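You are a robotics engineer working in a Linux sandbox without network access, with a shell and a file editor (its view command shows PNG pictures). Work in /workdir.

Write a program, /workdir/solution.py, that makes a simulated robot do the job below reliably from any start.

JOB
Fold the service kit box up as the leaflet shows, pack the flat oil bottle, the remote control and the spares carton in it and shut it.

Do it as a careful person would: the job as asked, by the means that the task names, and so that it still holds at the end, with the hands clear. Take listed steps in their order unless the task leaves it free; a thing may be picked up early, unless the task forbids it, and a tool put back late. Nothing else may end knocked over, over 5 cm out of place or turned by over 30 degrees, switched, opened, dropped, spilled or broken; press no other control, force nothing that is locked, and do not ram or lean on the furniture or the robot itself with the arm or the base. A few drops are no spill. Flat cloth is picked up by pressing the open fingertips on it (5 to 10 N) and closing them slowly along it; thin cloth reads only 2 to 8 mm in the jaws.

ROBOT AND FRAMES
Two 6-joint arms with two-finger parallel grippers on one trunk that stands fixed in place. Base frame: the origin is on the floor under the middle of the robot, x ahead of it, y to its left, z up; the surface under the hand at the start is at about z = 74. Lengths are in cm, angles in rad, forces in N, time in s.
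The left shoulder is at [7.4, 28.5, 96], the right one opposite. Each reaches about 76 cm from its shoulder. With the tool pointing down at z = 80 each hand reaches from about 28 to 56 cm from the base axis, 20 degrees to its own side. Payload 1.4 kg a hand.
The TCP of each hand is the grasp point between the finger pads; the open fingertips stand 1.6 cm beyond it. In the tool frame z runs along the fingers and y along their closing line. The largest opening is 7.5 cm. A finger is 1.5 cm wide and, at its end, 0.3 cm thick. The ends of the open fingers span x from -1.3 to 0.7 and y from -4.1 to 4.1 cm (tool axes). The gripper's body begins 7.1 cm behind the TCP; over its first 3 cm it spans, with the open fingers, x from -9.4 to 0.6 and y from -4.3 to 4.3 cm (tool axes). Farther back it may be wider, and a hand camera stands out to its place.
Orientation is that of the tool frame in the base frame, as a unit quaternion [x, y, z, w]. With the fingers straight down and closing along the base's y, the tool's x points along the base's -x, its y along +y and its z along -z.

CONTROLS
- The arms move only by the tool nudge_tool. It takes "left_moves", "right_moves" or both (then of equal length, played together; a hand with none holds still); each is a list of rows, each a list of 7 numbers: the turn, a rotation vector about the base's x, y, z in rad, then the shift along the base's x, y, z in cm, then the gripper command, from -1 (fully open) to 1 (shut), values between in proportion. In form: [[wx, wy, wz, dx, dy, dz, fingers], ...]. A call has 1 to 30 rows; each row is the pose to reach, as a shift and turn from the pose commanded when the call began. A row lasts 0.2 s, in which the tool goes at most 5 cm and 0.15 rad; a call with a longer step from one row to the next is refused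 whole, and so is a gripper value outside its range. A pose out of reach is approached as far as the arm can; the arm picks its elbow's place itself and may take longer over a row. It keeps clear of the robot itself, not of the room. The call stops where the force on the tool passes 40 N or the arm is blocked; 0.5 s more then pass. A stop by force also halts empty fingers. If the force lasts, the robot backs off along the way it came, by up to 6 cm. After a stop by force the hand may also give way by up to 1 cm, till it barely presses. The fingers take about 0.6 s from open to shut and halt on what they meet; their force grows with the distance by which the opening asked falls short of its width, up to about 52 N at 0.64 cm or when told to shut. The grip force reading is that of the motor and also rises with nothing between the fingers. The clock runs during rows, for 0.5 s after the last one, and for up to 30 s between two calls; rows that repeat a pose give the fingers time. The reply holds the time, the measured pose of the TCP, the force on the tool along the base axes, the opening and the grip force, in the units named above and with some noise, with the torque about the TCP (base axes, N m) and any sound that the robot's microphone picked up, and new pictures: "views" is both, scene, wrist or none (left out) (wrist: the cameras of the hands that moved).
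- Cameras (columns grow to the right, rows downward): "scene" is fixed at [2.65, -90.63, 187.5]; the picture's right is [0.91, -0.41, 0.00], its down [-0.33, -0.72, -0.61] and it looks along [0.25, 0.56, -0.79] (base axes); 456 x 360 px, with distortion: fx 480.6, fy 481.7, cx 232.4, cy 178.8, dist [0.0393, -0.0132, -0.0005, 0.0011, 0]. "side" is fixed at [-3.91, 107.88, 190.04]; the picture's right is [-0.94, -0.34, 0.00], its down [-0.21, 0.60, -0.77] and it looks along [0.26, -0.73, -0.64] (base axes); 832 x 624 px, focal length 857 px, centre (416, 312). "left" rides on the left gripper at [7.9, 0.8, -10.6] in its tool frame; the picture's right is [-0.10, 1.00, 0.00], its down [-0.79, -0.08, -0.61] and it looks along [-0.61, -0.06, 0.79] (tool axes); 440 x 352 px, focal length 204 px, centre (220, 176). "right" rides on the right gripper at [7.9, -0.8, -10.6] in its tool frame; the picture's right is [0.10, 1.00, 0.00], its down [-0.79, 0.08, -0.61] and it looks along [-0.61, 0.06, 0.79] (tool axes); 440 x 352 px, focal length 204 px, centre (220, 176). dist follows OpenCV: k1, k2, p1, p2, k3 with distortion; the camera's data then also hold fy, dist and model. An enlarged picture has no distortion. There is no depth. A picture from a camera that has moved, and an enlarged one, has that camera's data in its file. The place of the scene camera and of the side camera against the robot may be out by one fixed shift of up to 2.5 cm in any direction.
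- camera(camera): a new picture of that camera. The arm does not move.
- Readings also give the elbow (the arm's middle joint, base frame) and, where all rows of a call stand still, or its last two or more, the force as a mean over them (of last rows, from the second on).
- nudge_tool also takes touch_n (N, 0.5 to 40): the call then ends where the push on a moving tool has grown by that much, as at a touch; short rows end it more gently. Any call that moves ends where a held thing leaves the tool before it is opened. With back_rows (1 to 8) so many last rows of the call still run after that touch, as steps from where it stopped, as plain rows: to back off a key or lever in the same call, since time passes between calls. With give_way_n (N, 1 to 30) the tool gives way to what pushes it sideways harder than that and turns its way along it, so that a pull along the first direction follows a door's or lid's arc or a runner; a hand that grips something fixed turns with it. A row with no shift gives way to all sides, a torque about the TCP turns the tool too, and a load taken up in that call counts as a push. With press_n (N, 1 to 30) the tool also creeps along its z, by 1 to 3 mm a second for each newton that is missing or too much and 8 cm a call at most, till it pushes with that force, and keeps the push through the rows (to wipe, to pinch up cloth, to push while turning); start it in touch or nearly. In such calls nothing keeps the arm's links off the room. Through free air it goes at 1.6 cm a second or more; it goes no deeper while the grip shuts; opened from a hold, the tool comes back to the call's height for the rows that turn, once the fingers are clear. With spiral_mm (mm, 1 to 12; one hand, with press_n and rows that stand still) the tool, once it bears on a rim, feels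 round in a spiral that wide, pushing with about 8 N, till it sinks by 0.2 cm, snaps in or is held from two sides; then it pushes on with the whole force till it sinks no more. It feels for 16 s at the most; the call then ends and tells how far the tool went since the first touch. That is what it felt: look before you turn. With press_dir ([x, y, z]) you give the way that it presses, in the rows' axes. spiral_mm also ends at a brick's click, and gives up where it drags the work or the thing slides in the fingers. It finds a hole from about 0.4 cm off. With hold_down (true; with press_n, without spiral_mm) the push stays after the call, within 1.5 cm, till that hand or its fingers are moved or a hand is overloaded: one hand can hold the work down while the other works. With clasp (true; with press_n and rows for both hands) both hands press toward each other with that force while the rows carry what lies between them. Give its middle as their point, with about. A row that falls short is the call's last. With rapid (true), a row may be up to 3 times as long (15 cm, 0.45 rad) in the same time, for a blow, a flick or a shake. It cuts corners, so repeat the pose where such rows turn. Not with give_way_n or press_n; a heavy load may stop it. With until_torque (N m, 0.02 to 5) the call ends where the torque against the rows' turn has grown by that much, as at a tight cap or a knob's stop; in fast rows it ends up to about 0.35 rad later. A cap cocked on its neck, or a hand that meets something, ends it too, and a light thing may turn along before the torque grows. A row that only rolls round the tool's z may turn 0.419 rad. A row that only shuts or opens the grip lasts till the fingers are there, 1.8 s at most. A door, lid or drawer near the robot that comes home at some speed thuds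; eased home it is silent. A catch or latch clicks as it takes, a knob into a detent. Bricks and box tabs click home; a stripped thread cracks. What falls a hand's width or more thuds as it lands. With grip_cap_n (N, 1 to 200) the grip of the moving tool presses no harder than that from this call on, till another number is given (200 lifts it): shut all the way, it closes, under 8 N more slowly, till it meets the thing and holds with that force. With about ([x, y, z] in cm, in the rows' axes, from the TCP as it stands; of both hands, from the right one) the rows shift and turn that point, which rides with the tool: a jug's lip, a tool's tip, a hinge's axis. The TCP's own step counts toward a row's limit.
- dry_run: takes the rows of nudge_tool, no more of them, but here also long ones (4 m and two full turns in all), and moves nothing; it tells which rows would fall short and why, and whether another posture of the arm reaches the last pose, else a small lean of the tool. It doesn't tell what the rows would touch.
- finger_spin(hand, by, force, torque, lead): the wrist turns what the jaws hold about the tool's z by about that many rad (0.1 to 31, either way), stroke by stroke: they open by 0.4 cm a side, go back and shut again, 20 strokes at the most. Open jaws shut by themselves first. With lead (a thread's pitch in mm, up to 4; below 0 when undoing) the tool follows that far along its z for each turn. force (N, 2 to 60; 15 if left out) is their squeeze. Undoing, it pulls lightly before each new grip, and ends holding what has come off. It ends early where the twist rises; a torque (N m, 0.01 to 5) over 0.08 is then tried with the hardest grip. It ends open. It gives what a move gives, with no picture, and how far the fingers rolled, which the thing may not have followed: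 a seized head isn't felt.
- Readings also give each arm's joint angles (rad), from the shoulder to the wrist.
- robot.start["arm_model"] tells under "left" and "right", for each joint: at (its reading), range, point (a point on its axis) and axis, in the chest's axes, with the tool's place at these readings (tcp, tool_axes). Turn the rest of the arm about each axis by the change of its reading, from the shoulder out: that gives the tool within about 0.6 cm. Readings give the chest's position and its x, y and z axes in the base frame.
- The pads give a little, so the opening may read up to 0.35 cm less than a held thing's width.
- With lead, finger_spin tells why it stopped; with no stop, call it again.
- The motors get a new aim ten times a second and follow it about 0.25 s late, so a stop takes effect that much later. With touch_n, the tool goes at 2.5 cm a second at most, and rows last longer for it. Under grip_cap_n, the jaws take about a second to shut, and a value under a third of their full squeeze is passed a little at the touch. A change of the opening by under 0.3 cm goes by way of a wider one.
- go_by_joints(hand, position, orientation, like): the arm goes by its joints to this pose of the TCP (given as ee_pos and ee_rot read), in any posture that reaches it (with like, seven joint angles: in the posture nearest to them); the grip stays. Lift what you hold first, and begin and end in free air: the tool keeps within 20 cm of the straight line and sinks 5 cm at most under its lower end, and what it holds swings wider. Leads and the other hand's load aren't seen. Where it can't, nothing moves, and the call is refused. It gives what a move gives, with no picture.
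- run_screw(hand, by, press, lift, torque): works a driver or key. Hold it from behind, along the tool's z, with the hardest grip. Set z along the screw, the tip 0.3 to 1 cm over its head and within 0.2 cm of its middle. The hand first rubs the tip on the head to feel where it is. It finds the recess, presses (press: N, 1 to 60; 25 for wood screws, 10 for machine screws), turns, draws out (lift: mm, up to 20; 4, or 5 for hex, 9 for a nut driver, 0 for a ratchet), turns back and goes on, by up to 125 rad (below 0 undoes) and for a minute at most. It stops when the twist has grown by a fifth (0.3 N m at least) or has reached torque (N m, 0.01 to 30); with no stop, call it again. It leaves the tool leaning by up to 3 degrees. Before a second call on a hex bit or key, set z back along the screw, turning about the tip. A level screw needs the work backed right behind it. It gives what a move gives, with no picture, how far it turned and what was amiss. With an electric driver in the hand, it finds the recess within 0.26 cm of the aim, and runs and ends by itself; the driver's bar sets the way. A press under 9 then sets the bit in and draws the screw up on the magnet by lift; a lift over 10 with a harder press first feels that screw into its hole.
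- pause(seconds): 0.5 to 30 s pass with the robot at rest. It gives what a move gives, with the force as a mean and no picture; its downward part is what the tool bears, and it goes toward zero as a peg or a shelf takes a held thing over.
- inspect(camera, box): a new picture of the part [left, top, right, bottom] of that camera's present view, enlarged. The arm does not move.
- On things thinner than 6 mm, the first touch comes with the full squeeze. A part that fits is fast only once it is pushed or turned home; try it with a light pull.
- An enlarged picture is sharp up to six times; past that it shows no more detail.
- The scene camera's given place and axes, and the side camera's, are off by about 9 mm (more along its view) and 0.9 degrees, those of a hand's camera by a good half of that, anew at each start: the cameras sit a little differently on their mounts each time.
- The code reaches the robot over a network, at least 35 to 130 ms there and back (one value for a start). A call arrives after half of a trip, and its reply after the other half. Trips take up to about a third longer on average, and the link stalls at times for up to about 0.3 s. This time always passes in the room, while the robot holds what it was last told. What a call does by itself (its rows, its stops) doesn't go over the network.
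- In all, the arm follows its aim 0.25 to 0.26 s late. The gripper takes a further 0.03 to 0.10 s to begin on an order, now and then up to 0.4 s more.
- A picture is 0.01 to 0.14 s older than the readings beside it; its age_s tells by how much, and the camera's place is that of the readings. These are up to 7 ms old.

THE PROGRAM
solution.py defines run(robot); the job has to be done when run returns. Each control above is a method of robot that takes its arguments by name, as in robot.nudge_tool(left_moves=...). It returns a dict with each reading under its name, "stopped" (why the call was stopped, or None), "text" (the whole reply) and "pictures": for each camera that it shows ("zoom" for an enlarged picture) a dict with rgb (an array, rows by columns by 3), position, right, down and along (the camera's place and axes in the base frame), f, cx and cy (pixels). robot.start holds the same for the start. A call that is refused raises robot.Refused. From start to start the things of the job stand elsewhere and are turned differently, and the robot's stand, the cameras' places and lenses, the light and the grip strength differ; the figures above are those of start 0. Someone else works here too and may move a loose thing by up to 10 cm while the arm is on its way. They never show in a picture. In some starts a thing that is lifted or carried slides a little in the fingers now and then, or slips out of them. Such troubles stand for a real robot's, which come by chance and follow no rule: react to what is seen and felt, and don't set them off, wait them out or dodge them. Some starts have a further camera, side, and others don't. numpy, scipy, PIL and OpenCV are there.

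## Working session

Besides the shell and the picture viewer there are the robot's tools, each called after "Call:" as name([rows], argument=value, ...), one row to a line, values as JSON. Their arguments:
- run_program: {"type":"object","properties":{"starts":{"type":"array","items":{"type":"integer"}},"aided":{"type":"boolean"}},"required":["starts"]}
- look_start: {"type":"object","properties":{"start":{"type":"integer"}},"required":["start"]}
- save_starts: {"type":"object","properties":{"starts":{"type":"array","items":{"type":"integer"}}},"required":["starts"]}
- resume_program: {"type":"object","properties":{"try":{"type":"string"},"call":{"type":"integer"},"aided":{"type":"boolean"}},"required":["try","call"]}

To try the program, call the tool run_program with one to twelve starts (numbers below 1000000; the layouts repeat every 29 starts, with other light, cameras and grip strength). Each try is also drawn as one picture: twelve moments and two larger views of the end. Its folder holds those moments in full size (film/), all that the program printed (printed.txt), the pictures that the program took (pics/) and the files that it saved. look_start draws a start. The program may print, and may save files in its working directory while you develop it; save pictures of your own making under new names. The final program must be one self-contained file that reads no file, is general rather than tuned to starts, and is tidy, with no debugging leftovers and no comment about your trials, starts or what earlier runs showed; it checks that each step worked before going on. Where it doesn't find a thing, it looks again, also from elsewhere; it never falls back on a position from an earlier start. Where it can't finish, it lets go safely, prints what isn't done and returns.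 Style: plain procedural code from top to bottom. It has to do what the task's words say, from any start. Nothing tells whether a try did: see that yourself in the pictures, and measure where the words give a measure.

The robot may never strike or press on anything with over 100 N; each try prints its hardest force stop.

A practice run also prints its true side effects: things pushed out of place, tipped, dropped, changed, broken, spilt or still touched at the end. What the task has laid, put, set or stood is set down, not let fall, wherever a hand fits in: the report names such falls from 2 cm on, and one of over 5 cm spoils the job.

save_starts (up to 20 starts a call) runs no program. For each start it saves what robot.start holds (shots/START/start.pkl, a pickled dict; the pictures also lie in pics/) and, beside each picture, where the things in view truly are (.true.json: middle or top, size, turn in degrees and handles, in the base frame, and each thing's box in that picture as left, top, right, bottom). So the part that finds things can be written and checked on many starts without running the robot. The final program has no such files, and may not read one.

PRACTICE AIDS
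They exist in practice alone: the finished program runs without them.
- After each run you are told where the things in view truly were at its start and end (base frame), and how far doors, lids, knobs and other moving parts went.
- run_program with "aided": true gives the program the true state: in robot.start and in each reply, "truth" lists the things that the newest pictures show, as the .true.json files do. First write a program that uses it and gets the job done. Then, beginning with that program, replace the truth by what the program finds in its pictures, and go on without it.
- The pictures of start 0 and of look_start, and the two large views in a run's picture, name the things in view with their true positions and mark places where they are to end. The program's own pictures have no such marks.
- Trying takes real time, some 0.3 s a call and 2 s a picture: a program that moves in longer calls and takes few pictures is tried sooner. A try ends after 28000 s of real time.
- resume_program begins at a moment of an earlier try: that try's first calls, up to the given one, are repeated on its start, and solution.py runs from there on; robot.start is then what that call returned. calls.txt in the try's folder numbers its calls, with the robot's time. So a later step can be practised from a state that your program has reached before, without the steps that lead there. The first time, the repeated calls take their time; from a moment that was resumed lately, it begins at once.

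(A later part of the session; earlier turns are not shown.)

```bash
cd /workdir/dev; wc -l *.py; cat p1_arm.py
```

```text
   108 base.py
    12 build.py
    59 cal1.py
    45 cal2.py
   105 d0.py
    17 e1.py
    36 e10.py
    23 e11.py
    40 e12.py
    30 e13.py
    25 e14.py
    15 e15.py
     7 e16.py
    36 e17.py
    11 e18.py
    23 e19.py
    22 e2.py
     6 e20.py
    14 e21.py
     6 e22.py
    10 e23.py
     5 e24.py
    12 e25.py
    11 e26.py
    12 e27.py
     6 e28.py
    15 e29.py
    23 e3.py
    12 e30.py
    10 e31.py
     6 e32.py
    26 e33.py
     7 e34.py
    10 e35.py
    10 e36.py
     9 e37.py
     3 e38.py
    25 e39.py
    26 e4.py
    19 e40.py
    20 e5.py
    30 e6.py
    25 e7.py
    16 e8.py
    14 e9.py
    19 fr1.py
    35 kin.py
    10 lay.py
    12 lg.py
    33 map1.py
    27 mock.py
    13 mont.py
    39 outl.py
   243 p1_arm.py
   233 p2_see.py
   267 p3_setup.py
   281 p4_fold.py
   220 p5_pack.py
    12 prof.py
    26 rect.py
    23 sc.py
    38 sc2.py
    19 sc3.py
    16 t_cal.py
    11 tips.py
    30 top.py
  2609 total
"""Fold the service kit box, pack it and shut it."""
import itertools

import cv2
import numpy as np
from scipy.ndimage import map_coordinates
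from scipy.spatial.distance import cdist
from scipy.spatial.transform import Rotation

HANDS = ('left', 'right')
OTHER = {'left': 'right', 'right': 'left'}
X, Y, Z = np.eye(3)
DEG = np.pi / 180

# Everything the program has learnt so far in this run.
S = {}


class Trouble(Exception):
    """A step that could not be finished."""


# ---------------------------------------------------------------- geometry

def vec(*v):
    return np.array(v, float)


def unit(v):
    return np.asarray(v, float) / np.linalg.norm(v)


def turn(axis, angle=1.0):
    """Rotation matrix of the rotation vector axis * angle."""
    return cv2.Rodrigues(np.asarray(axis, float) * angle)[0]


def rotvec(R):
    return Rotation.from_matrix(R).as_rotvec()


def cross(a, b):
    """Cross product of two vectors, or of two lists of them."""
    return a[..., [1, 2, 0]] * b[..., [2, 0, 1]] - a[..., [2, 0, 1]] * b[..., [1, 2, 0]]


def tool_axes(along, closing):
    """Tool orientation from the way the fingers point and their closing line."""
    z = unit(along)
    y = unit(closing - z * np.dot(closing, z))
    return np.column_stack([cross(y, z), y, z])


# ---------------------------------------------------------------- the arms

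SHOULDER = {'left': vec(6, 30, 96), 'right': vec(6, -30, 96)}
UPPER, FORE, CRANK, WRIST = 26.4, 25.22, 0.2402, 7.4
HAND = vec(4.45, 0, 16.63)
LOW = vec(-2.58, -1.53, 0.04, -1.53, 0.04, -2.05)
HIGH = vec(2.58, 2.05, 3.05, 1.53, 3.10, 2.05)
FRICTION = vec(4, 13, 9, 6, 6, 6) / 1000     # rad by which a joint trails its command
BACKLASH = 0.0022                            # rad by which a link trails its motor
SAG = vec(0, 0.5, 2, 3, 2, 0) / 1000           # rad per N m between motor and link
STIFF = vec(80, 80, 80, 10, 10, 10)          # N m per rad
TIP = 1.6
OPEN = 7.5


def chain(hand, q):
    """TCP, tool axes, and a point and the axis of each joint."""
    R1 = turn(Z, q[0])
    p2 = SHOULDER[hand] + 2 * R1[:, 0]
    lean = lambda a: R1[:, 0] * np.sin(a) + Z * np.cos(a)
    p3 = p2 + UPPER * lean(q[1])
    p4 = p3 + FORE * lean(q[1] + q[2] - CRANK)
    R4 = R1 @ turn(Y, q[1] + q[2] + q[3])
    p5 = p4 + WRIST * R4[:, 2]
    R = R4 @ turn(X, q[4] - np.pi / 2) @ turn(Z, q[5])
    return (p5 + R @ HAND, R, np.array([SHOULDER[hand], p2, p3, p4, p5, p5]),
            np.array([Z, R1[:, 1], R1[:, 1], R1[:, 1], R4[:, 0], R[:, 2]]))


def solve_arm(hand, p, R):
    """Joint angles for a tool pose, and the room left to the limits (below 0: out of reach)."""
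    w = p - R @ HAND - SHOULDER[hand]
    q1 = np.arctan2(w[1], w[0])
    L = turn(Z, -q1) @ R
    pitch = np.arctan2(L[0, 2], L[2, 2]) % (2 * np.pi)
    M = turn(Y, -pitch) @ L
    r, z = np.hypot(w[0], w[1]) - 2 - WRIST * np.sin(pitch), w[2] - WRIST * np.cos(pitch)
    c = (r * r + z * z - UPPER ** 2 - FORE ** 2) / (2 * UPPER * FORE)
    bend = np.arccos(np.clip(c, -1, 1))
    q2 = np.arctan2(r, z) - np.arctan2(FORE * np.sin(bend), UPPER + FORE * np.cos(bend))
    q = vec(q1, q2, bend + CRANK, pitch - q2 - bend - CRANK,
            np.arctan2(-M[1, 2], M[2, 2]) + np.pi / 2, np.arctan2(-M[0, 1], M[0, 0]))
    return q, min((q - LOW).min(), (HIGH - q).min(), 2 * (0.98 - c))


def read_joints(hand, reply):
    """The six joint readings, both arms in the right arm's senses of turn."""
    q = np.array(reply[hand + '_joint angles'], float)[[0, 1, 3, 4, 5, 6]]
    return q if hand == 'right' else q * vec(-1, 1, 1, 1, -1, -1) + vec(0, 0, 0, 0, np.pi, 0)


def torques(hand, q, goal):
    """Joint torques (N m) of a goal's force, which acts e cm from between the fingertips along their line."""
    p, R, at, axes = chain(hand, q)
    return (cross(p + R @ vec(0, goal['e'], TIP) - at, goal['f']) * axes).sum(1) / 100


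def weight_torques(hand, q):
    p, R, at, axes = chain(hand, q)
    links = [(1, (at[1] + at[2]) / 2, 14.4), (2, (at[2] + at[3]) / 2, 9.6), (3, (at[3] + at[4]) / 2, 4.6),
             (4, at[4], 3.9), (5, at[4] + 6.5 * R[:, 2], 6.9)]
    return sum((cross(c - at, -n * Z) * axes).sum(1) * (np.arange(6) <= j) for j, c, n in links) / 100


def link_shift(hand, q, sense, goal):
    """How far the links stand from their motors' readings, apart from the fixed offsets."""
    return SAG * (weight_torques(hand, q) - torques(hand, q, goal)) - BACKLASH * sense


def link_angles(hand):
    """Present joint readings with sag and backlash, but without the fixed offsets."""
    q = read_joints(hand, S['reply'])
    return q + link_shift(hand, q, S['sense'][hand], S['goal'][hand])


def hand_pose(hand):
    """Best knowledge of where the point between the fingertips is, and of the tool's axes."""
    p, R = chain(hand, link_angles(hand) + S['est'][hand][:6])[:2]
    return p + TIP * R[:, 2], R


def call(name, **args):
    reply = getattr(S['robot'], name)(**args)
    if 'left_joint angles' in reply:
        S['reply'] = reply
    return reply


def start_arms(robot):
    S.update(robot=robot, reply=robot.start, cmd={}, goal={}, sense={}, trim={}, want={})
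    for hand in HANDS:
        S['sense'][hand], S['trim'][hand] = np.zeros(6), np.zeros(6)
        S['goal'][hand] = {'f': np.zeros(3), 'w': OPEN, 'e': 0.0}
        resume_from_readings(hand)


def resume_from_readings(hand):
    reply = S['reply']
    S['cmd'][hand] = vec(*reply[hand + '_ee_pos']), Rotation.from_quat(reply[hand + '_ee_rot']).as_matrix()
    S['want'][hand] = read_joints(hand, reply)
    S['trim'][hand] = np.zeros(6)
    S['goal'][hand]['f'] = np.zeros(3)
    S['goal'][hand]['p'], S['goal'][hand]['R'] = hand_pose(hand)


def motor_angles(hand, goal, sense):
    """Joint readings at which the fingertips are truly at the goal."""
    q, room = solve_arm(hand, goal['p'] - TIP * goal['R'][:, 2], goal['R'])
    q = q - S['est'][hand][:6]
    return q - link_shift(hand, q, sense, goal), room


def blend(a, b, share):
    out = {k: a[k] + share * (b[k] - a[k]) for k in 'pfwe'}
    out['R'] = turn(rotvec(b['R'] @ a['R'].T), share) @ a['R']
    return out


def move(step=2.0, still=1, views=None, **args):
    """Lead one or both hands through goals: dicts of the fingertips' place p, the tool's axes R,
    the opening w and the force f to push with. What a goal leaves out stays as it was."""
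    ways = {h: args.pop(h) for h in HANDS if h in args}
    ways = {h: w if isinstance(w, list) else [w] for h, w in ways.items()}
    goals = {h: [S['goal'][h]] for h in ways}
    for i in range(max(map(len, ways.values()))):
        legs = {h: (goals[h][-1], {**goals[h][-1], **(w[i] if i < len(w) else {})}) for h, w in ways.items()}
        n = max(max(np.linalg.norm(b['p'] - a['p']) / step, np.linalg.norm(rotvec(b['R'] @ a['R'].T)) / 0.11,
                    np.linalg.norm(b['f'] - a['f']) / 4, abs(b['w'] - a['w']) / 2.5) for a, b in legs.values())
        n = max(1, int(np.ceil(n - 1e-6)))
        for h, (a, b) in legs.items():
            goals[h] += [blend(a, b, (k + 1) / n) for k in range(n)]
    rows = {h: [] for h in ways}
    for h in ways:
        sense, before = S['sense'][h], motor_angles(h, goals[h][0], 0)[0]
        for goal in goals[h][1:] + goals[h][-1:] * still:
            q, room = motor_angles(h, goal, 0)
            if room < -0.02:
                raise Trouble('the %s hand cannot reach %s' % (h, np.round(goal['p'], 1)))
            sense, before = np.clip(sense + (q - before) / 0.003, -1, 1), q
            q = q + BACKLASH * sense
            aim = q + FRICTION * sense + torques(h, q, goal) / STIFF + S['trim'][h]
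            rows[h].append((goal, sense, q, chain(h, np.clip(aim, LOW + vec(0, 0, 0.3, 0, 0, 0), HIGH))[:2]))
    return play(rows, views, args)


def play(rows, views, args):
    """Send the rows in calls of 30, with rows put in where a step would be too long."""
    last = {h: S['cmd'][h] for h in rows}
    fine = {h: [] for h in rows}
    for row in zip(*rows.values()):
        row = dict(zip(rows, row))
        steps = {h: (r[3][0] - last[h][0], rotvec(r[3][1] @ last[h][1].T)) for h, r in row.items()}
        n = 1 + int(max(max(np.linalg.norm(d) / 4.9, np.linalg.norm(w) / 0.147) for d, w in steps.values()))
        for h, (d, w) in steps.items():
            fine[h] += [row[h][:3] + ((last[h][0] + d * k / n, turn(w, k / n) @ last[h][1]),) for k in range(1, n + 1)]
            last[h] = row[h][3]
    total = len(next(iter(fine.values())))
    for first in range(0, total, 30):
        more = {'views': views} if views and first + 30 >= total else {}
        for h in fine:
            p0, R0 = S['cmd'][h]
            part = fine[h][first:first + 30]
            more[h + '_moves'] = [[*rotvec(R @ R0.T).tolist(), *(p - p0).tolist(),
                                   float(np.clip(1 - 2 * goal['w'] / OPEN, -1, 1))] for goal, _, _, (p, R) in part]
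            S['goal'][h], S['sense'][h], S['want'][h], S['cmd'][h] = part[-1]
        reply = call('nudge_tool', **args, **more)
        if reply['stopped']:
            for h in fine:
                resume_from_readings(h)
            break
    return reply


def miss(hand):
    """From the goal to where the fingertips are."""
    return hand_pose(hand)[0] - S['goal'][hand]['p']


def settle(*hands, within=0.12, views=None):
    """In free air: correct the command until the fingertips are at their goal."""
    for _ in range(3):
        off = [h for h in hands if np.linalg.norm(miss(h)) > within]
        if not off:
            break
        for h in off:
            short = S['want'][h] - read_joints(h, S['reply'])
            sense = np.where(np.abs(short) > 0.002, np.sign(short), S['sense'][h])
            S['trim'][h] = np.clip(S['trim'][h] + 0.7 * short * (sense * S['sense'][h] > 0.5), -0.03, 0.03)
            S['sense'][h] = sense
        move(**{h: {} for h in off})
```

```bash
cd /workdir/dev; cat p2_see.py
```

```text
# ---------------------------------------------------------------- the box

CARD = 0.3
# name: parent, a point of the crease, its axis, outline (cm, on the flat blank; y towards the lid)
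PANELS = {
    'base': (None, None, None, [(-10.15, -8.15), (10.15, -8.15), (10.15, 8.15), (-10.15, 8.15)]),
    'front': ('base', (0, -8.15), -X, [(-10.35, -8.15), (-10.35, -12.97), (10.35, -12.97), (10.35, -8.15)]),
    'top': ('front', (0, -12.97), -X, [(-9.9, -12.97), (-9.9, -13.66), (9.9, -13.66), (9.9, -12.97)]),
    'inner': ('top', (0, -13.66), -X, [(-9.9, -13.66), (-9.7, -18.3), (-7.4, -18.3), (-7.25, -18.6), (-4.1, -18.6),
                                       (-3.95, -18.3), (3.95, -18.3), (4.1, -18.6), (7.25, -18.6), (7.4, -18.3),
                                       (9.7, -18.3), (9.9, -13.66)]),
    'back': ('base', (0, 8.15), X, [(10.2, 8.15), (10.2, 12.95), (-10.2, 12.95), (-10.2, 8.15)]),
    'lid': ('back', (0, 12.95), X, [(9.75, 12.95), (9.75, 28.27), (-9.75, 28.27), (-9.75, 12.95)]),
    'flap': ('lid', (0, 28.27), X, [(9.2, 28.27), (8.05, 32.19), (-8.05, 32.19), (-9.2, 28.27)]),
}
for side, sign in (('+', 1), ('-', -1)):
    for name, parent, point, axis, outline in (
            ('side', 'base', (10.15, 0), -sign * Y, [(10.15, -7.85), (14.97, -7.85), (14.97, 7.85), (10.15, 7.85)]),
            ('ear', 'side' + side, (0, -7.82), -X,
             [(10.55, -7.82), (10.55, -13.8), (13.85, -13.8), (14.85, -12.1), (14.85, -7.82)]),
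            ('rear', 'side' + side, (0, 7.82), X,
             [(14.85, 7.82), (14.85, 11.6), (13.85, 13.35), (10.55, 13.35), (10.55, 7.82)]),
            ('wing', 'lid', (9.7, 0), -sign * Y,
             [(9.7, 13.5), (10.8, 13.7), (12, 14.8), (13, 16.4), (13.75, 18), (13.75, 26), (9.7, 27.6)])):
        PANELS[name + side] = (parent, (sign * point[0], point[1]), axis, [(sign * x, y) for x, y in outline[::sign]])
CREASES = list(PANELS)[1:]


def cut_edges():
    """Points on the cut edges of each panel, with the outward direction there."""
    outlines = {n: np.float32(p[3]) for n, p in PANELS.items()}
    found = []
    for name, outline in outlines.items():
        for a, b in zip(outline, np.roll(outline, -1, 0)):
            length = np.linalg.norm(b - a)
            out = vec(b[1] - a[1], a[0] - b[0]) / length
            for share in np.linspace(0.12, 0.88, int(length * 1.6)) if length > 1.5 else []:
                p = a + share * (b - a)
                if all(cv2.pointPolygonTest(o, tuple(p + 0.6 * out), False) < 0 for o in outlines.values()):
                    found.append((list(PANELS).index(name), *p, 0, *out, 0))
    found = np.array(found)
    return found[:, 0].astype(int), found[:, 1:4], found[:, 4:]


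EDGE_PANEL, EDGE_POINT, EDGE_OUT = cut_edges()


def box_frame(est=None):
    """Middle of the base's underside, and the box's axes."""
    box = (est or S['est'])['box']
    return vec(box[0], box[1], (est or S['est'])['table'][0]), turn(Z, box[2])


def on_box(x, y, z=0.0):
    origin, axes = box_frame()
    return origin + axes @ vec(x, y, z)


def box_dir(x, y, z=0.0):
    return box_frame()[1] @ vec(x, y, z)


def panel_frames(est):
    """For each panel the rotation and shift from the flat blank to the base frame."""
    origin, axes = box_frame(est)
    frames = {'base': (axes, origin + Z * CARD / 2)}
    for name in CREASES:
        parent, point, axis, _ = PANELS[name]
        R, t = frames[parent]
        fold = turn(axis, est[name][0])
        frames[name] = R @ fold, t + R @ (vec(*point, 0) - fold @ vec(*point, 0))
    return frames


# ---------------------------------------------------------------- seeing

FINGERTIP = vec(0.47, 3.9, 1.57)
# How far each unknown may be out before any picture is taken.
ARM_DOUBT = vec(0.012, 0.02, 0.025, 0.04, 0.04, 0.04, 0.5, 0.25, 0.5, 0.007, 0.007, 0.005)
PLAY = vec(1, 1.5, 2, 2.5, 2, 2.5) / 1000


def picture_axes(pic):
    return np.column_stack([pic['right'], pic['down'], pic['along']])


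def take_view(camera, pic):
    """A picture with what is needed to place its camera."""
    view = {'camera': camera, 'rgb': pic['rgb'], 'f': vec(pic['f'], pic.get('fy', pic['f'])),
            'centre': vec(pic['cx'], pic['cy']) - 0.5, 'at': vec(*pic['position']), 'axes': picture_axes(pic)}
    if pic.get('dist') is not None and np.any(pic['dist']):
        K = np.array([[view['f'][0], 0, view['centre'][0]], [0, view['f'][1], view['centre'][1]], [0, 0, 1]])
        view['rgb'] = cv2.undistort(np.ascontiguousarray(pic['rgb']), K, np.array(pic['dist'], float))
    if camera in HANDS:
        view['q'] = link_angles(camera)
        view['opening'] = S['reply'][camera + '_grip_width']
    return view


def look(camera):
    return take_view(camera, call('camera', camera=camera)['pictures'][camera])


def mount(hand, est):
    at, axes = S['mount'][hand]
    return at + est[hand][6:9], turn(est[hand][9:]) @ axes


def camera_pose(view, est, play=0):
    camera = view['camera']
    if camera not in HANDS:
        return view['at'] + est[camera][:3], turn(est[camera][3:]) @ view['axes']
    p, R = chain(camera, view['q'] + est[camera][:6] + play)[:2]
    at, axes = mount(camera, est)
    return p + R @ at, R @ axes


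def project(view, pose, points):
    local = (points - pose[0]) @ pose[1]
    return view['f'] * local[..., :2] / np.maximum(local[..., 2:], 0.5) + view['centre']


def sample(image, pixels, **args):
    return map_coordinates(image, [pixels[..., 1], pixels[..., 0]], order=1, **args)


def start_estimates(start):
    S['est'] = {'box': np.zeros(3), 'table': vec(74), 'scene': np.zeros(6), 'side': np.zeros(6),
                'left': np.zeros(12), 'right': np.zeros(12), **{name: np.zeros(1) for name in CREASES}}
    S['mount'] = {}
    for hand in HANDS:
        R = Rotation.from_quat(start[hand + '_ee_rot']).as_matrix()
        pic = start['pictures'][hand]
        S['mount'][hand] = R.T @ (vec(*pic['position']) - start[hand + '_ee_pos']), R.T @ picture_axes(pic)


def edge_points(est):
    """The cut edges' points on the card's inner face, a step outward and a step along, in the base frame."""
    frames = list(panel_frames(est).values())
    R, t = np.array([f[0] for f in frames])[EDGE_PANEL], np.array([f[1] for f in frames])[EDGE_PANEL]
    place = lambda v: np.einsum('nij,nj->ni', R, v)
    return place(EDGE_POINT + Z * CARD / 2) + t, place(EDGE_OUT), place(cross(Z, EDGE_OUT))


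def match_edges(view, est, play, reach):
    """For each edge point, the place nearby where card gives way to something else."""
    if 'warm' not in view:
        rgb = view['rgb'].astype(np.float32)
        view['warm'] = cv2.GaussianBlur(rgb[..., 0] - rgb[..., 2], (0, 0), 0.6)
        grey = rgb.mean(2)
        dark = (grey < 0.55 * np.median(grey[view['warm'] >= np.percentile(view['warm'], 90)])).astype(np.uint8)
        view['hidden'] = cv2.dilate(cv2.erode(dark, None, iterations=3), None, iterations=6).astype(np.float32)
    pose = camera_pose(view, est, play)
    points, out, along = edge_points(est)
    at = project(view, pose, points)
    d = project(view, pose, points + 0.1 * along) - at
    normal = np.c_[-d[:, 1], d[:, 0]] / (np.linalg.norm(d, axis=1)[:, None] + 1e-9)
    normal *= np.sign(((project(view, pose, points + 0.1 * out) - at) * normal).sum(1))[:, None]
    line = at[:, None] + normal[:, None] * np.arange(-reach - 1, reach + 1.01, 0.25)[:, None]
    warm = sample(view['warm'], line, mode='nearest')
    drop = (warm[:, :-8] - warm[:, 8:]) * (sample(view['hidden'], line, cval=1)[:, 4:-4] < 0.01)
    best, strength = drop.argmax(1), drop.max(1)
    good = (strength > max(0.35 * np.percentile(strength, 92), 6)) & (best > 0) & (best < drop.shape[1] - 1)
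    return np.flatnonzero(good), line[good, best[good] + 4], normal[good]


def adjust(views, doubt, reaches, prior=None, extra=None, play_doubt=PLAY):
    """Fit the unknowns named in doubt (name: standard deviations) to the edges seen in the views.
    Returns the new estimates, and for each view the number of edge points that agree."""
    prior = prior or S['est']
    names = list(doubt)
    scale = np.concatenate([doubt[n] for n in names] + [play_doubt] * len(views))
    cuts = np.cumsum([len(doubt[n]) for n in names])

    def unpack(x):
        parts = np.split(x * scale, cuts)
        return {**S['est'], **{n: prior[n] + d for n, d in zip(names, parts)}}, parts[-1].reshape(-1, 6)

    def errors(x, only=None):
        est, play = unpack(x)
        points = edge_points(est)[0]
        out = [((project(v, camera_pose(v, est, play[i]), points[m[0]]) - m[1]) * m[2]).sum(1)
               if only in (None, i) else now[i] for i, (v, m) in enumerate(zip(views, matches))]
        return out + [extra(est) if extra else np.zeros(0)]

    x = np.concatenate([S['est'][n] - prior[n] for n in names] + [np.zeros(6 * len(views))]) / scale
    for reach in reaches:
        est, play = unpack(x)
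        matches = [match_edges(v, est, play[i], reach) for i, v in enumerate(views)]
        now = errors(x)
        e = np.concatenate(now)
        J = np.column_stack([np.concatenate(errors(x + 1e-3 * d, (k - cuts[-1]) // 6 if k >= cuts[-1] else None)) - e
                             for k, d in enumerate(np.eye(len(x)))]) / 1e-3
        noise, edge, dx = max(0.5, reach / 5), np.arange(len(e)) < len(e) - len(now[-1]), np.zeros(len(x))
        for _ in range(6):
            weight = np.where(edge, 0.2 / (noise ** 2 + (e + J @ dx) ** 2), 1)
            dx = -np.linalg.solve(J.T @ (J * weight[:, None]) + np.eye(len(x)), J.T @ (weight * e) + x)
        x = x + dx
    return unpack(x)[0], [int((np.abs(e) < 1).sum()) for e in errors(x)[:-1]]


def find_fingertips(hand, views):
    """Pixels of the two open fingertips, from pictures with different things behind them."""
    grey = np.median([v['rgb'].astype(np.float32).mean(2) for v in views], 0)
    at, axes = S['mount'][hand]
    found = []
    for sign in (-1, 1):
        u, v = np.int32(project(views[0], (at, axes), FINGERTIP * vec(1, sign, 1)))
        patch = cv2.resize(grey[v - 16:v + 24, u - 20:u + 20], None, fx=5, fy=5, interpolation=cv2.INTER_CUBIC)
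        dark = (patch < (np.percentile(patch[-40:], 15) + np.median(patch[:60])) / 2).astype(np.uint8)
        labels = cv2.connectedComponents(cv2.morphologyEx(dark, cv2.MORPH_OPEN, np.ones((7, 7))))[1]
        rows, cols = np.nonzero(labels == np.bincount(labels[-1][labels[-1] > 0], minlength=2).argmax())
        top = rows.min()
        found.append(vec(u - 20 + (cols[rows < top + 8].mean() - 2) / 5, v - 16 + (top - 2.5) / 5))
    return np.array(found)


def calibrate(views):
    """Joint offsets, camera mounts and the blank's place from pictures of the flat blank."""
    start = dict(S['est'])
    tips = {h: find_fingertips(h, [v for v in views if v['camera'] == h]) for h in HANDS}
    lens = {v['camera']: v for v in views}

    def tip_errors(est):
        both = np.array([FINGERTIP * vec(1, -1, 1), FINGERTIP])
        return np.concatenate([(project(lens[h], mount(h, est), both) - tips[h]).ravel() / 0.4 for h in HANDS])

    doubt = {'box': vec(2, 2, 0.05), 'table': vec(0.3), 'left': ARM_DOUBT, 'right': ARM_DOUBT}
    S['est'], agree = adjust(views, doubt, (28, 22, 16, 12, 8, 5, 3, 2), start, tip_errors)
    S['tips'] = tips
    return agree
```

```bash
cd /workdir/dev; cat p3_setup.py
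```

```text
# ---------------------------------------------------------------- getting about

def by_joints(hand, goal, via=5, start=None):
    """Goals along the joint-space line from the present goal."""
    start = start or S['goal'][hand]
    ends = [solve_arm(hand, g['p'] - TIP * g['R'][:, 2], g['R'])[0] for g in (start, {**start, **goal})]
    way = []
    for share in np.linspace(0, 1, via + 1)[1:]:
        p, R = chain(hand, ends[0] + share * (ends[1] - ends[0]))[:2]
        way.append({**goal, 'p': p + TIP * R[:, 2], 'R': R})
    return way


def outward(hand, p):
    """Level direction from the shoulder to a point."""
    return unit((p - SHOULDER[hand]) * vec(1, 1, 0))


def natural(hand, p, lean=0.0, roll=0.0, swing=0.0):
    """Fingers down at p, leaning away from the shoulder and to its left, rolled about their axis."""
    out = outward(hand, p)
    left = cross(Z, out)
    return turn(left, -lean) @ turn(out, swing) @ tool_axes(-Z, left) @ turn(Z, roll)


def rest(hand):
    p = SHOULDER[hand] + vec(24, 2 if hand == 'left' else -2, -2)
    return {'p': p, 'R': natural(hand, p), 'f': np.zeros(3)}


def room(hand, goal):
    return solve_arm(hand, goal['p'] - TIP * goal['R'][:, 2], goal['R'])[1]


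def viewpoint(hand, target, roll, swing, height):
    """A goal from which the hand's camera has the target a little above the fingertips in its picture."""
    best = None
    for lean in np.arange(-0.3, 0.71, 0.1):
        p = target + height * Z
        for _ in range(3):
            R = natural(hand, p, lean, roll, swing)
            eye, sight = R @ vec(7.9, 0, -12.2), R @ vec(-0.45, 0, 0.89)
            p = target + sight * (height + eye[2]) / sight[2] - eye
        goal = {'p': p, 'R': R, 'w': OPEN}
        score = min(room(hand, goal), 0.2) * 5 - abs(lean) * 0.3
        if best is None or score > best[0]:
            best = score, goal
    return best[1]


def survey():
    """Both hands look at the flat blank from several postures."""
    views = []
    for hand in HANDS:
        move(step=4, **{OTHER[hand]: by_joints(OTHER[hand], rest(OTHER[hand]))})
        for roll, swing, height, y in ((0, 0, 18, 7), (1.2, 0.25, 11, 2), (0.2, -0.35, 9, 10), (-1.2, -0.1, 14, 7), (-0.4, 0.35, 9, 0)):
            goal = viewpoint(hand, on_box(0, y), roll, swing, height)
            if room(hand, goal) > 0.03:
                reply = move(step=4, views='wrist', **{hand: by_joints(hand, goal)})
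                views.append(take_view(hand, reply['pictures'][hand]))
    agree = calibrate(views)
    for hand in HANDS:
        S['goal'][hand]['p'], S['goal'][hand]['R'] = hand_pose(hand)
    return agree


# Corners of the gripper's body and of the camera, and balls round them, from the fingertips in tool axes.
HULL = np.array([(x, y, z) for x in (-9.4, 0.6) for y in (-4.3, 4.3) for z in (-8.7, -14)]
                + [(x, y, z) for x in (6, 10) for y in (-3, 3) for z in (-11.5, -15)])
BODY = np.array([(-2, 2, -10.5, 3), (-2, -2, -10.5, 3), (-7, 2, -10.5, 3), (-7, -2, -10.5, 3), (-4.8, 0, -14, 5.8),
                 (3, 0, -13, 1.5), (8.3, 0, -12.7, 2.5)])
FINGER = np.array([(0, 0.1, -0.3, 0.5), (-0.3, 0.2, -1.5, 0.8), (-1.3, 0.2, -1.8, 0.6), (-0.3, 0.3, -3, 0.8), (-1.4, 0.3, -3, 0.7),
                   (-2.5, 0.3, -3.2, 0.7), (-0.6, 0.7, -5, 1.1), (-2.3, 0.7, -5, 1), (-3.9, 0.7, -5, 1), (-1, 1.2, -7, 1.5),
                   (-3.5, 1.2, -7, 1.5), (-5.7, 1.2, -7, 1.5), (-7.9, 1.2, -7.3, 1.4)])


def arm_balls(hand, goal, commanded=False):
    """Middles and radii of balls that hold the arm at a goal, or at the command that gives the goal's force."""
    q = solve_arm(hand, goal['p'] - TIP * goal['R'][:, 2], goal['R'])[0]
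    p, R, at, _ = chain(hand, q + torques(hand, q, goal) / STIFF if commanded else q)
    arm = [at[4]] + [at[3] + share * (at[2] - at[3]) for share in (0, 0.25, 0.5, 0.75, 1)]
    finger = FINGER + vec(0, goal['w'] / 2, 0, 0)
    tool = np.vstack([BODY, finger, finger * vec(1, -1, 1, 1)])
    return np.vstack([p + (tool[:, :3] + TIP * Z) @ R.T, arm]), np.r_[tool[:, 3], 6.8, [6] * 5]


def card_balls(*changes):
    """Small balls all over those parts of the card that stand up, now and with the given angles changed."""
    points = [np.full((1, 3), 999.0)]
    for change in ({},) + changes:
        for name, (R, t) in panel_frames({**S['est'], **{n: vec(a * DEG) for n, a in change.items()}}).items():
            low, high = np.min(PANELS[name][3], 0), np.max(PANELS[name][3], 0)
            grid = np.meshgrid(*[np.linspace(a, b, int(b - a) + 2) for a, b in zip(low, high)], [0])
            points.append(np.reshape(grid, (3, -1)).T @ R.T + t)
    points = np.vstack(points)
    points = points[points[:, 2] > S['est']['table'][0] + 1.5]
    return points, np.full(len(points), 0.3)


def gap(a, b):
    return (cdist(a[0], b[0]) - a[1][:, None] - b[1]).min()


def away_from(balls, point):
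    """The balls apart from those level with a point or below it that lie close by."""
    keep = (np.linalg.norm(balls[0] - point, axis=1) > 6) | (balls[0][:, 2] > point[2] + 0.3)
    return balls[0][keep], balls[1][keep]


def swept(hand, goals):
    balls = [arm_balls(hand, goal) for goal in goals] + [arm_balls(hand, goal, True) for goal in goals if np.any(goal['f'])]
    return tuple(map(np.concatenate, zip(*balls)))


def margin(hand, goal):
    """Room to the joint limits, the bench and the robot's own stand; above 0 the goal can be used."""
    q, left = solve_arm(hand, goal['p'] - TIP * goal['R'][:, 2], goal['R'])
    if left < 0.03:
        return left - 0.03
    p, _, at, _ = chain(hand, q)
    if np.any(goal['f']):
        aim = q + torques(hand, q, goal) / STIFF
        left = min(left, (aim - LOW).min(), (HIGH - aim).min(), (12 - np.linalg.norm(chain(hand, aim)[0] - p)) / 10)
    hull = goal['p'] + HULL @ goal['R'].T
    points, radius = np.vstack([hull, at[3:5]]), np.r_[np.full(len(hull), 1.5), 5.5, 5.5]
    stand = np.maximum.reduce([points[:, 0] - 15, points[:, 2] - 89.3, np.abs(points[:, 1]) - 42]) - radius
    return min(left - 0.03, stand.min() / 20, (hull[:, 2].min() - S['est']['table'][0] - 1) / 20)


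def ranked(hand, way, options, cost):
    """The options whose way(hand, *option) the hand can follow, as (merit, option, goals), best first."""
    found = []
    for option in itertools.product(*options):
        goals, least = way(hand, *option), 0.2
        for goal in goals:
            least = min(least, margin(hand, goal))
            if least < 0:
                break
        else:
            found.append((least - cost(hand, *option), option, goals))
    return sorted(found, key=lambda f: -f[0])


def choose(way, options, cost, hands=HANDS):
    """The hand and the options that suit a way best."""
    found = [(f[0], hand, f[1]) for hand in hands for f in ranked(hand, way, options, cost)[:1]]
    if not found:
        raise Trouble('no hand can reach the work')
    return max(found)[1:]


def aim(tip, R, w=0.0, finger=0, f=(0, 0, 0)):
    """The goal that puts one fingertip (1 or -1; 0 for their middle) at tip."""
    return {'p': tip - finger * w / 2 * R[:, 1], 'R': R, 'w': w, 'e': finger * w / 2, 'f': vec(*f)}


def above(hand, goal, height):
    """A goal raised, and leant outward as far as the arm needs for that."""
    p = goal['p'] + height * Z
    tries = [{**goal, 'p': p, 'R': turn(cross(outward(hand, p), Z), lean) @ goal['R'], 'f': np.zeros(3)}
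             for lean in np.arange(0, 0.5, 0.06)]
    return next((g for g in tries if room(hand, g) > 0.04), tries[0])


def choose_pair(way, options, cost, spots, force, *changes, shared=None):
    """A hand and options for the work, and the goal with which the other hand holds the card down meanwhile.
    spots lists (price, point) where it may do so."""
    def holding(hand, spot, lean, roll, swing):
        return [aim(spots[spot][1], natural(hand, spots[spot][1], lean, roll, swing), f=-force * Z)]

    best, card = (-np.inf, None), card_balls(*changes)
    for hand in HANDS:
        works = ranked(hand, way, options, cost)[:40]
        holds = works and ranked(OTHER[hand], holding,
                                 (range(len(spots)), (-0.15, 0.05, 0.25, 0.45, 0.7), np.arange(-1.6, 1.7, 0.8), (-0.5, -0.25, 0, 0.25, 0.5)),
                                 lambda hand, spot, lean, roll, swing: spots[spot][0] + 0.4 * (lean ** 2 + swing ** 2))
        holds = [(h[0], h[2][0], arm_balls(OTHER[hand], h[2][0])) for h in holds]
        holds = [h for h in holds if gap(h[2], away_from(card, h[1]['p'])) > 1]
        for merit, option, goals in works:
            goals = goals[:shared]
            busy = swept(hand, goals + [above(hand, goals[0], 7), above(hand, goals[-1], 7)])
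            for worth, hold, still in holds:
                if merit + worth <= best[0]:
                    break
                free = gap(busy, still)
                if free > 2.5 and merit + worth + min(free - 5, 0) / 30 > best[0]:
                    best = merit + worth + min(free - 5, 0) / 30, (hand, option, hold)
    if best[1] is None:
        raise Trouble('the two hands cannot reach the work together')
    return best[1]


def joints_of(hand, goal):
    return solve_arm(hand, goal['p'] - TIP * goal['R'][:, 2], goal['R'])[0]


def route(hand, now, goal, other):
    """The best of a few ways through free air, and how clear it keeps of the other arm's balls."""
    a, b, home = joints_of(hand, now), joints_of(hand, goal), joints_of(hand, rest(hand))
    floor = min(now['p'][2], goal['p'][2]) - 1
    mix = lambda q, r, joints: np.where(np.isin(np.arange(6), joints), r, q)
    best = None
    for stops in ([], [mix(a, b, [5])], [mix(b, a, [5])], [mix(home, a, [5]), mix(home, b, [5])],
                  [mix(a, home, [1, 2, 3]), mix(b, home, [1, 2, 3])], [mix(a, home, [0]), mix(b, home, [0])]):
        way = []
        for q, r in zip([a] + stops, stops + [b]):
            for share in np.linspace(0, 1, 2 + int(np.abs((r - q) * vec(7, 7, 6, 4, 4, 3)).max()))[1:]:
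                p, R = chain(hand, q + share * (r - q))[:2]
                way.append(above(hand, {**goal, 'p': p + TIP * R[:, 2], 'R': R}, max(floor - (p + TIP * R[:, 2])[2], 0)))
        way[-1] = goal
        clear = gap(swept(hand, way), other) - 9 * (min(margin(hand, g) for g in way) < -0.03)
        if best is None or clear > best[0] + 0.1:
            best = clear, way
        if clear > 1.5:
            break
    return best


def travel(hand, goal):
    """Through free air to a goal, clear of the other arm."""
    now = {**S['goal'][hand], 'f': np.zeros(3)}
    goal = {**now, **goal}
    clear, way = route(hand, now, goal, arm_balls(OTHER[hand], S['goal'][OTHER[hand]]))
    if clear < 0: say('route', hand, clear)
    move(step=4.5, **{hand: way})
    if np.linalg.norm(miss(hand)) > 1.5:
        resume_from_readings(hand)
        move(**{hand: goal})


def withdraw(*hands):
    """The hands go back to their resting places together, keeping their rolls."""
    ways = {}
    for hand in hands or HANDS:
        p, R = chain(hand, np.r_[joints_of(hand, rest(hand))[:5], joints_of(hand, S['goal'][hand])[5]])[:2]
        if np.linalg.norm(p + TIP * R[:, 2] - S['goal'][hand]['p']) > 1:
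            ways[hand] = by_joints(hand, {'p': p + TIP * R[:, 2], 'R': R, 'f': np.zeros(3)})
    if ways:
        move(step=4.5, **ways)


def fingertip(hand):
    """Where the fingertip that does the work is."""
    p, R = hand_pose(hand)
    return p + S['goal'][hand]['e'] * R[:, 1]


def push(hand, goals, most=14, gain=0.6, **args):
    """Along the goals one by one, adding to their forces what the fingertip turns out to need."""
    more = np.zeros(3)
    for goal in goals:
        f = goal['f'] + more
        goal_now = {**goal, 'f': f * min(1, most / (np.linalg.norm(f) + 1e-9))}
        reply = move(step=0.7, **{hand: goal_now}, **args)
        if 'held thing' in (reply['stopped'] or ''):
            reply = move(step=0.7, **{hand: goal_now}, **args)
        if reply['stopped'] and 'held thing' not in reply['stopped']:
            raise Trouble('the %s hand was stopped while pushing' % hand)
        short = goal['p'] + goal['e'] * goal['R'][:, 1] - fingertip(hand)
        trace(hand)
        if np.linalg.norm(short) > 3.5:
            move(**{hand: {'f': np.zeros(3)}})
            raise Trouble('the %s hand lost its touch' % hand)
        lever = np.column_stack([torques(hand, S['want'][hand], {**goal, 'f': d}) for d in np.eye(3)])
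        more = S['goal'][hand]['f'] - goal['f'] + gain * np.linalg.solve(100 * lever.T @ (lever / STIFF[:, None]), short)
```

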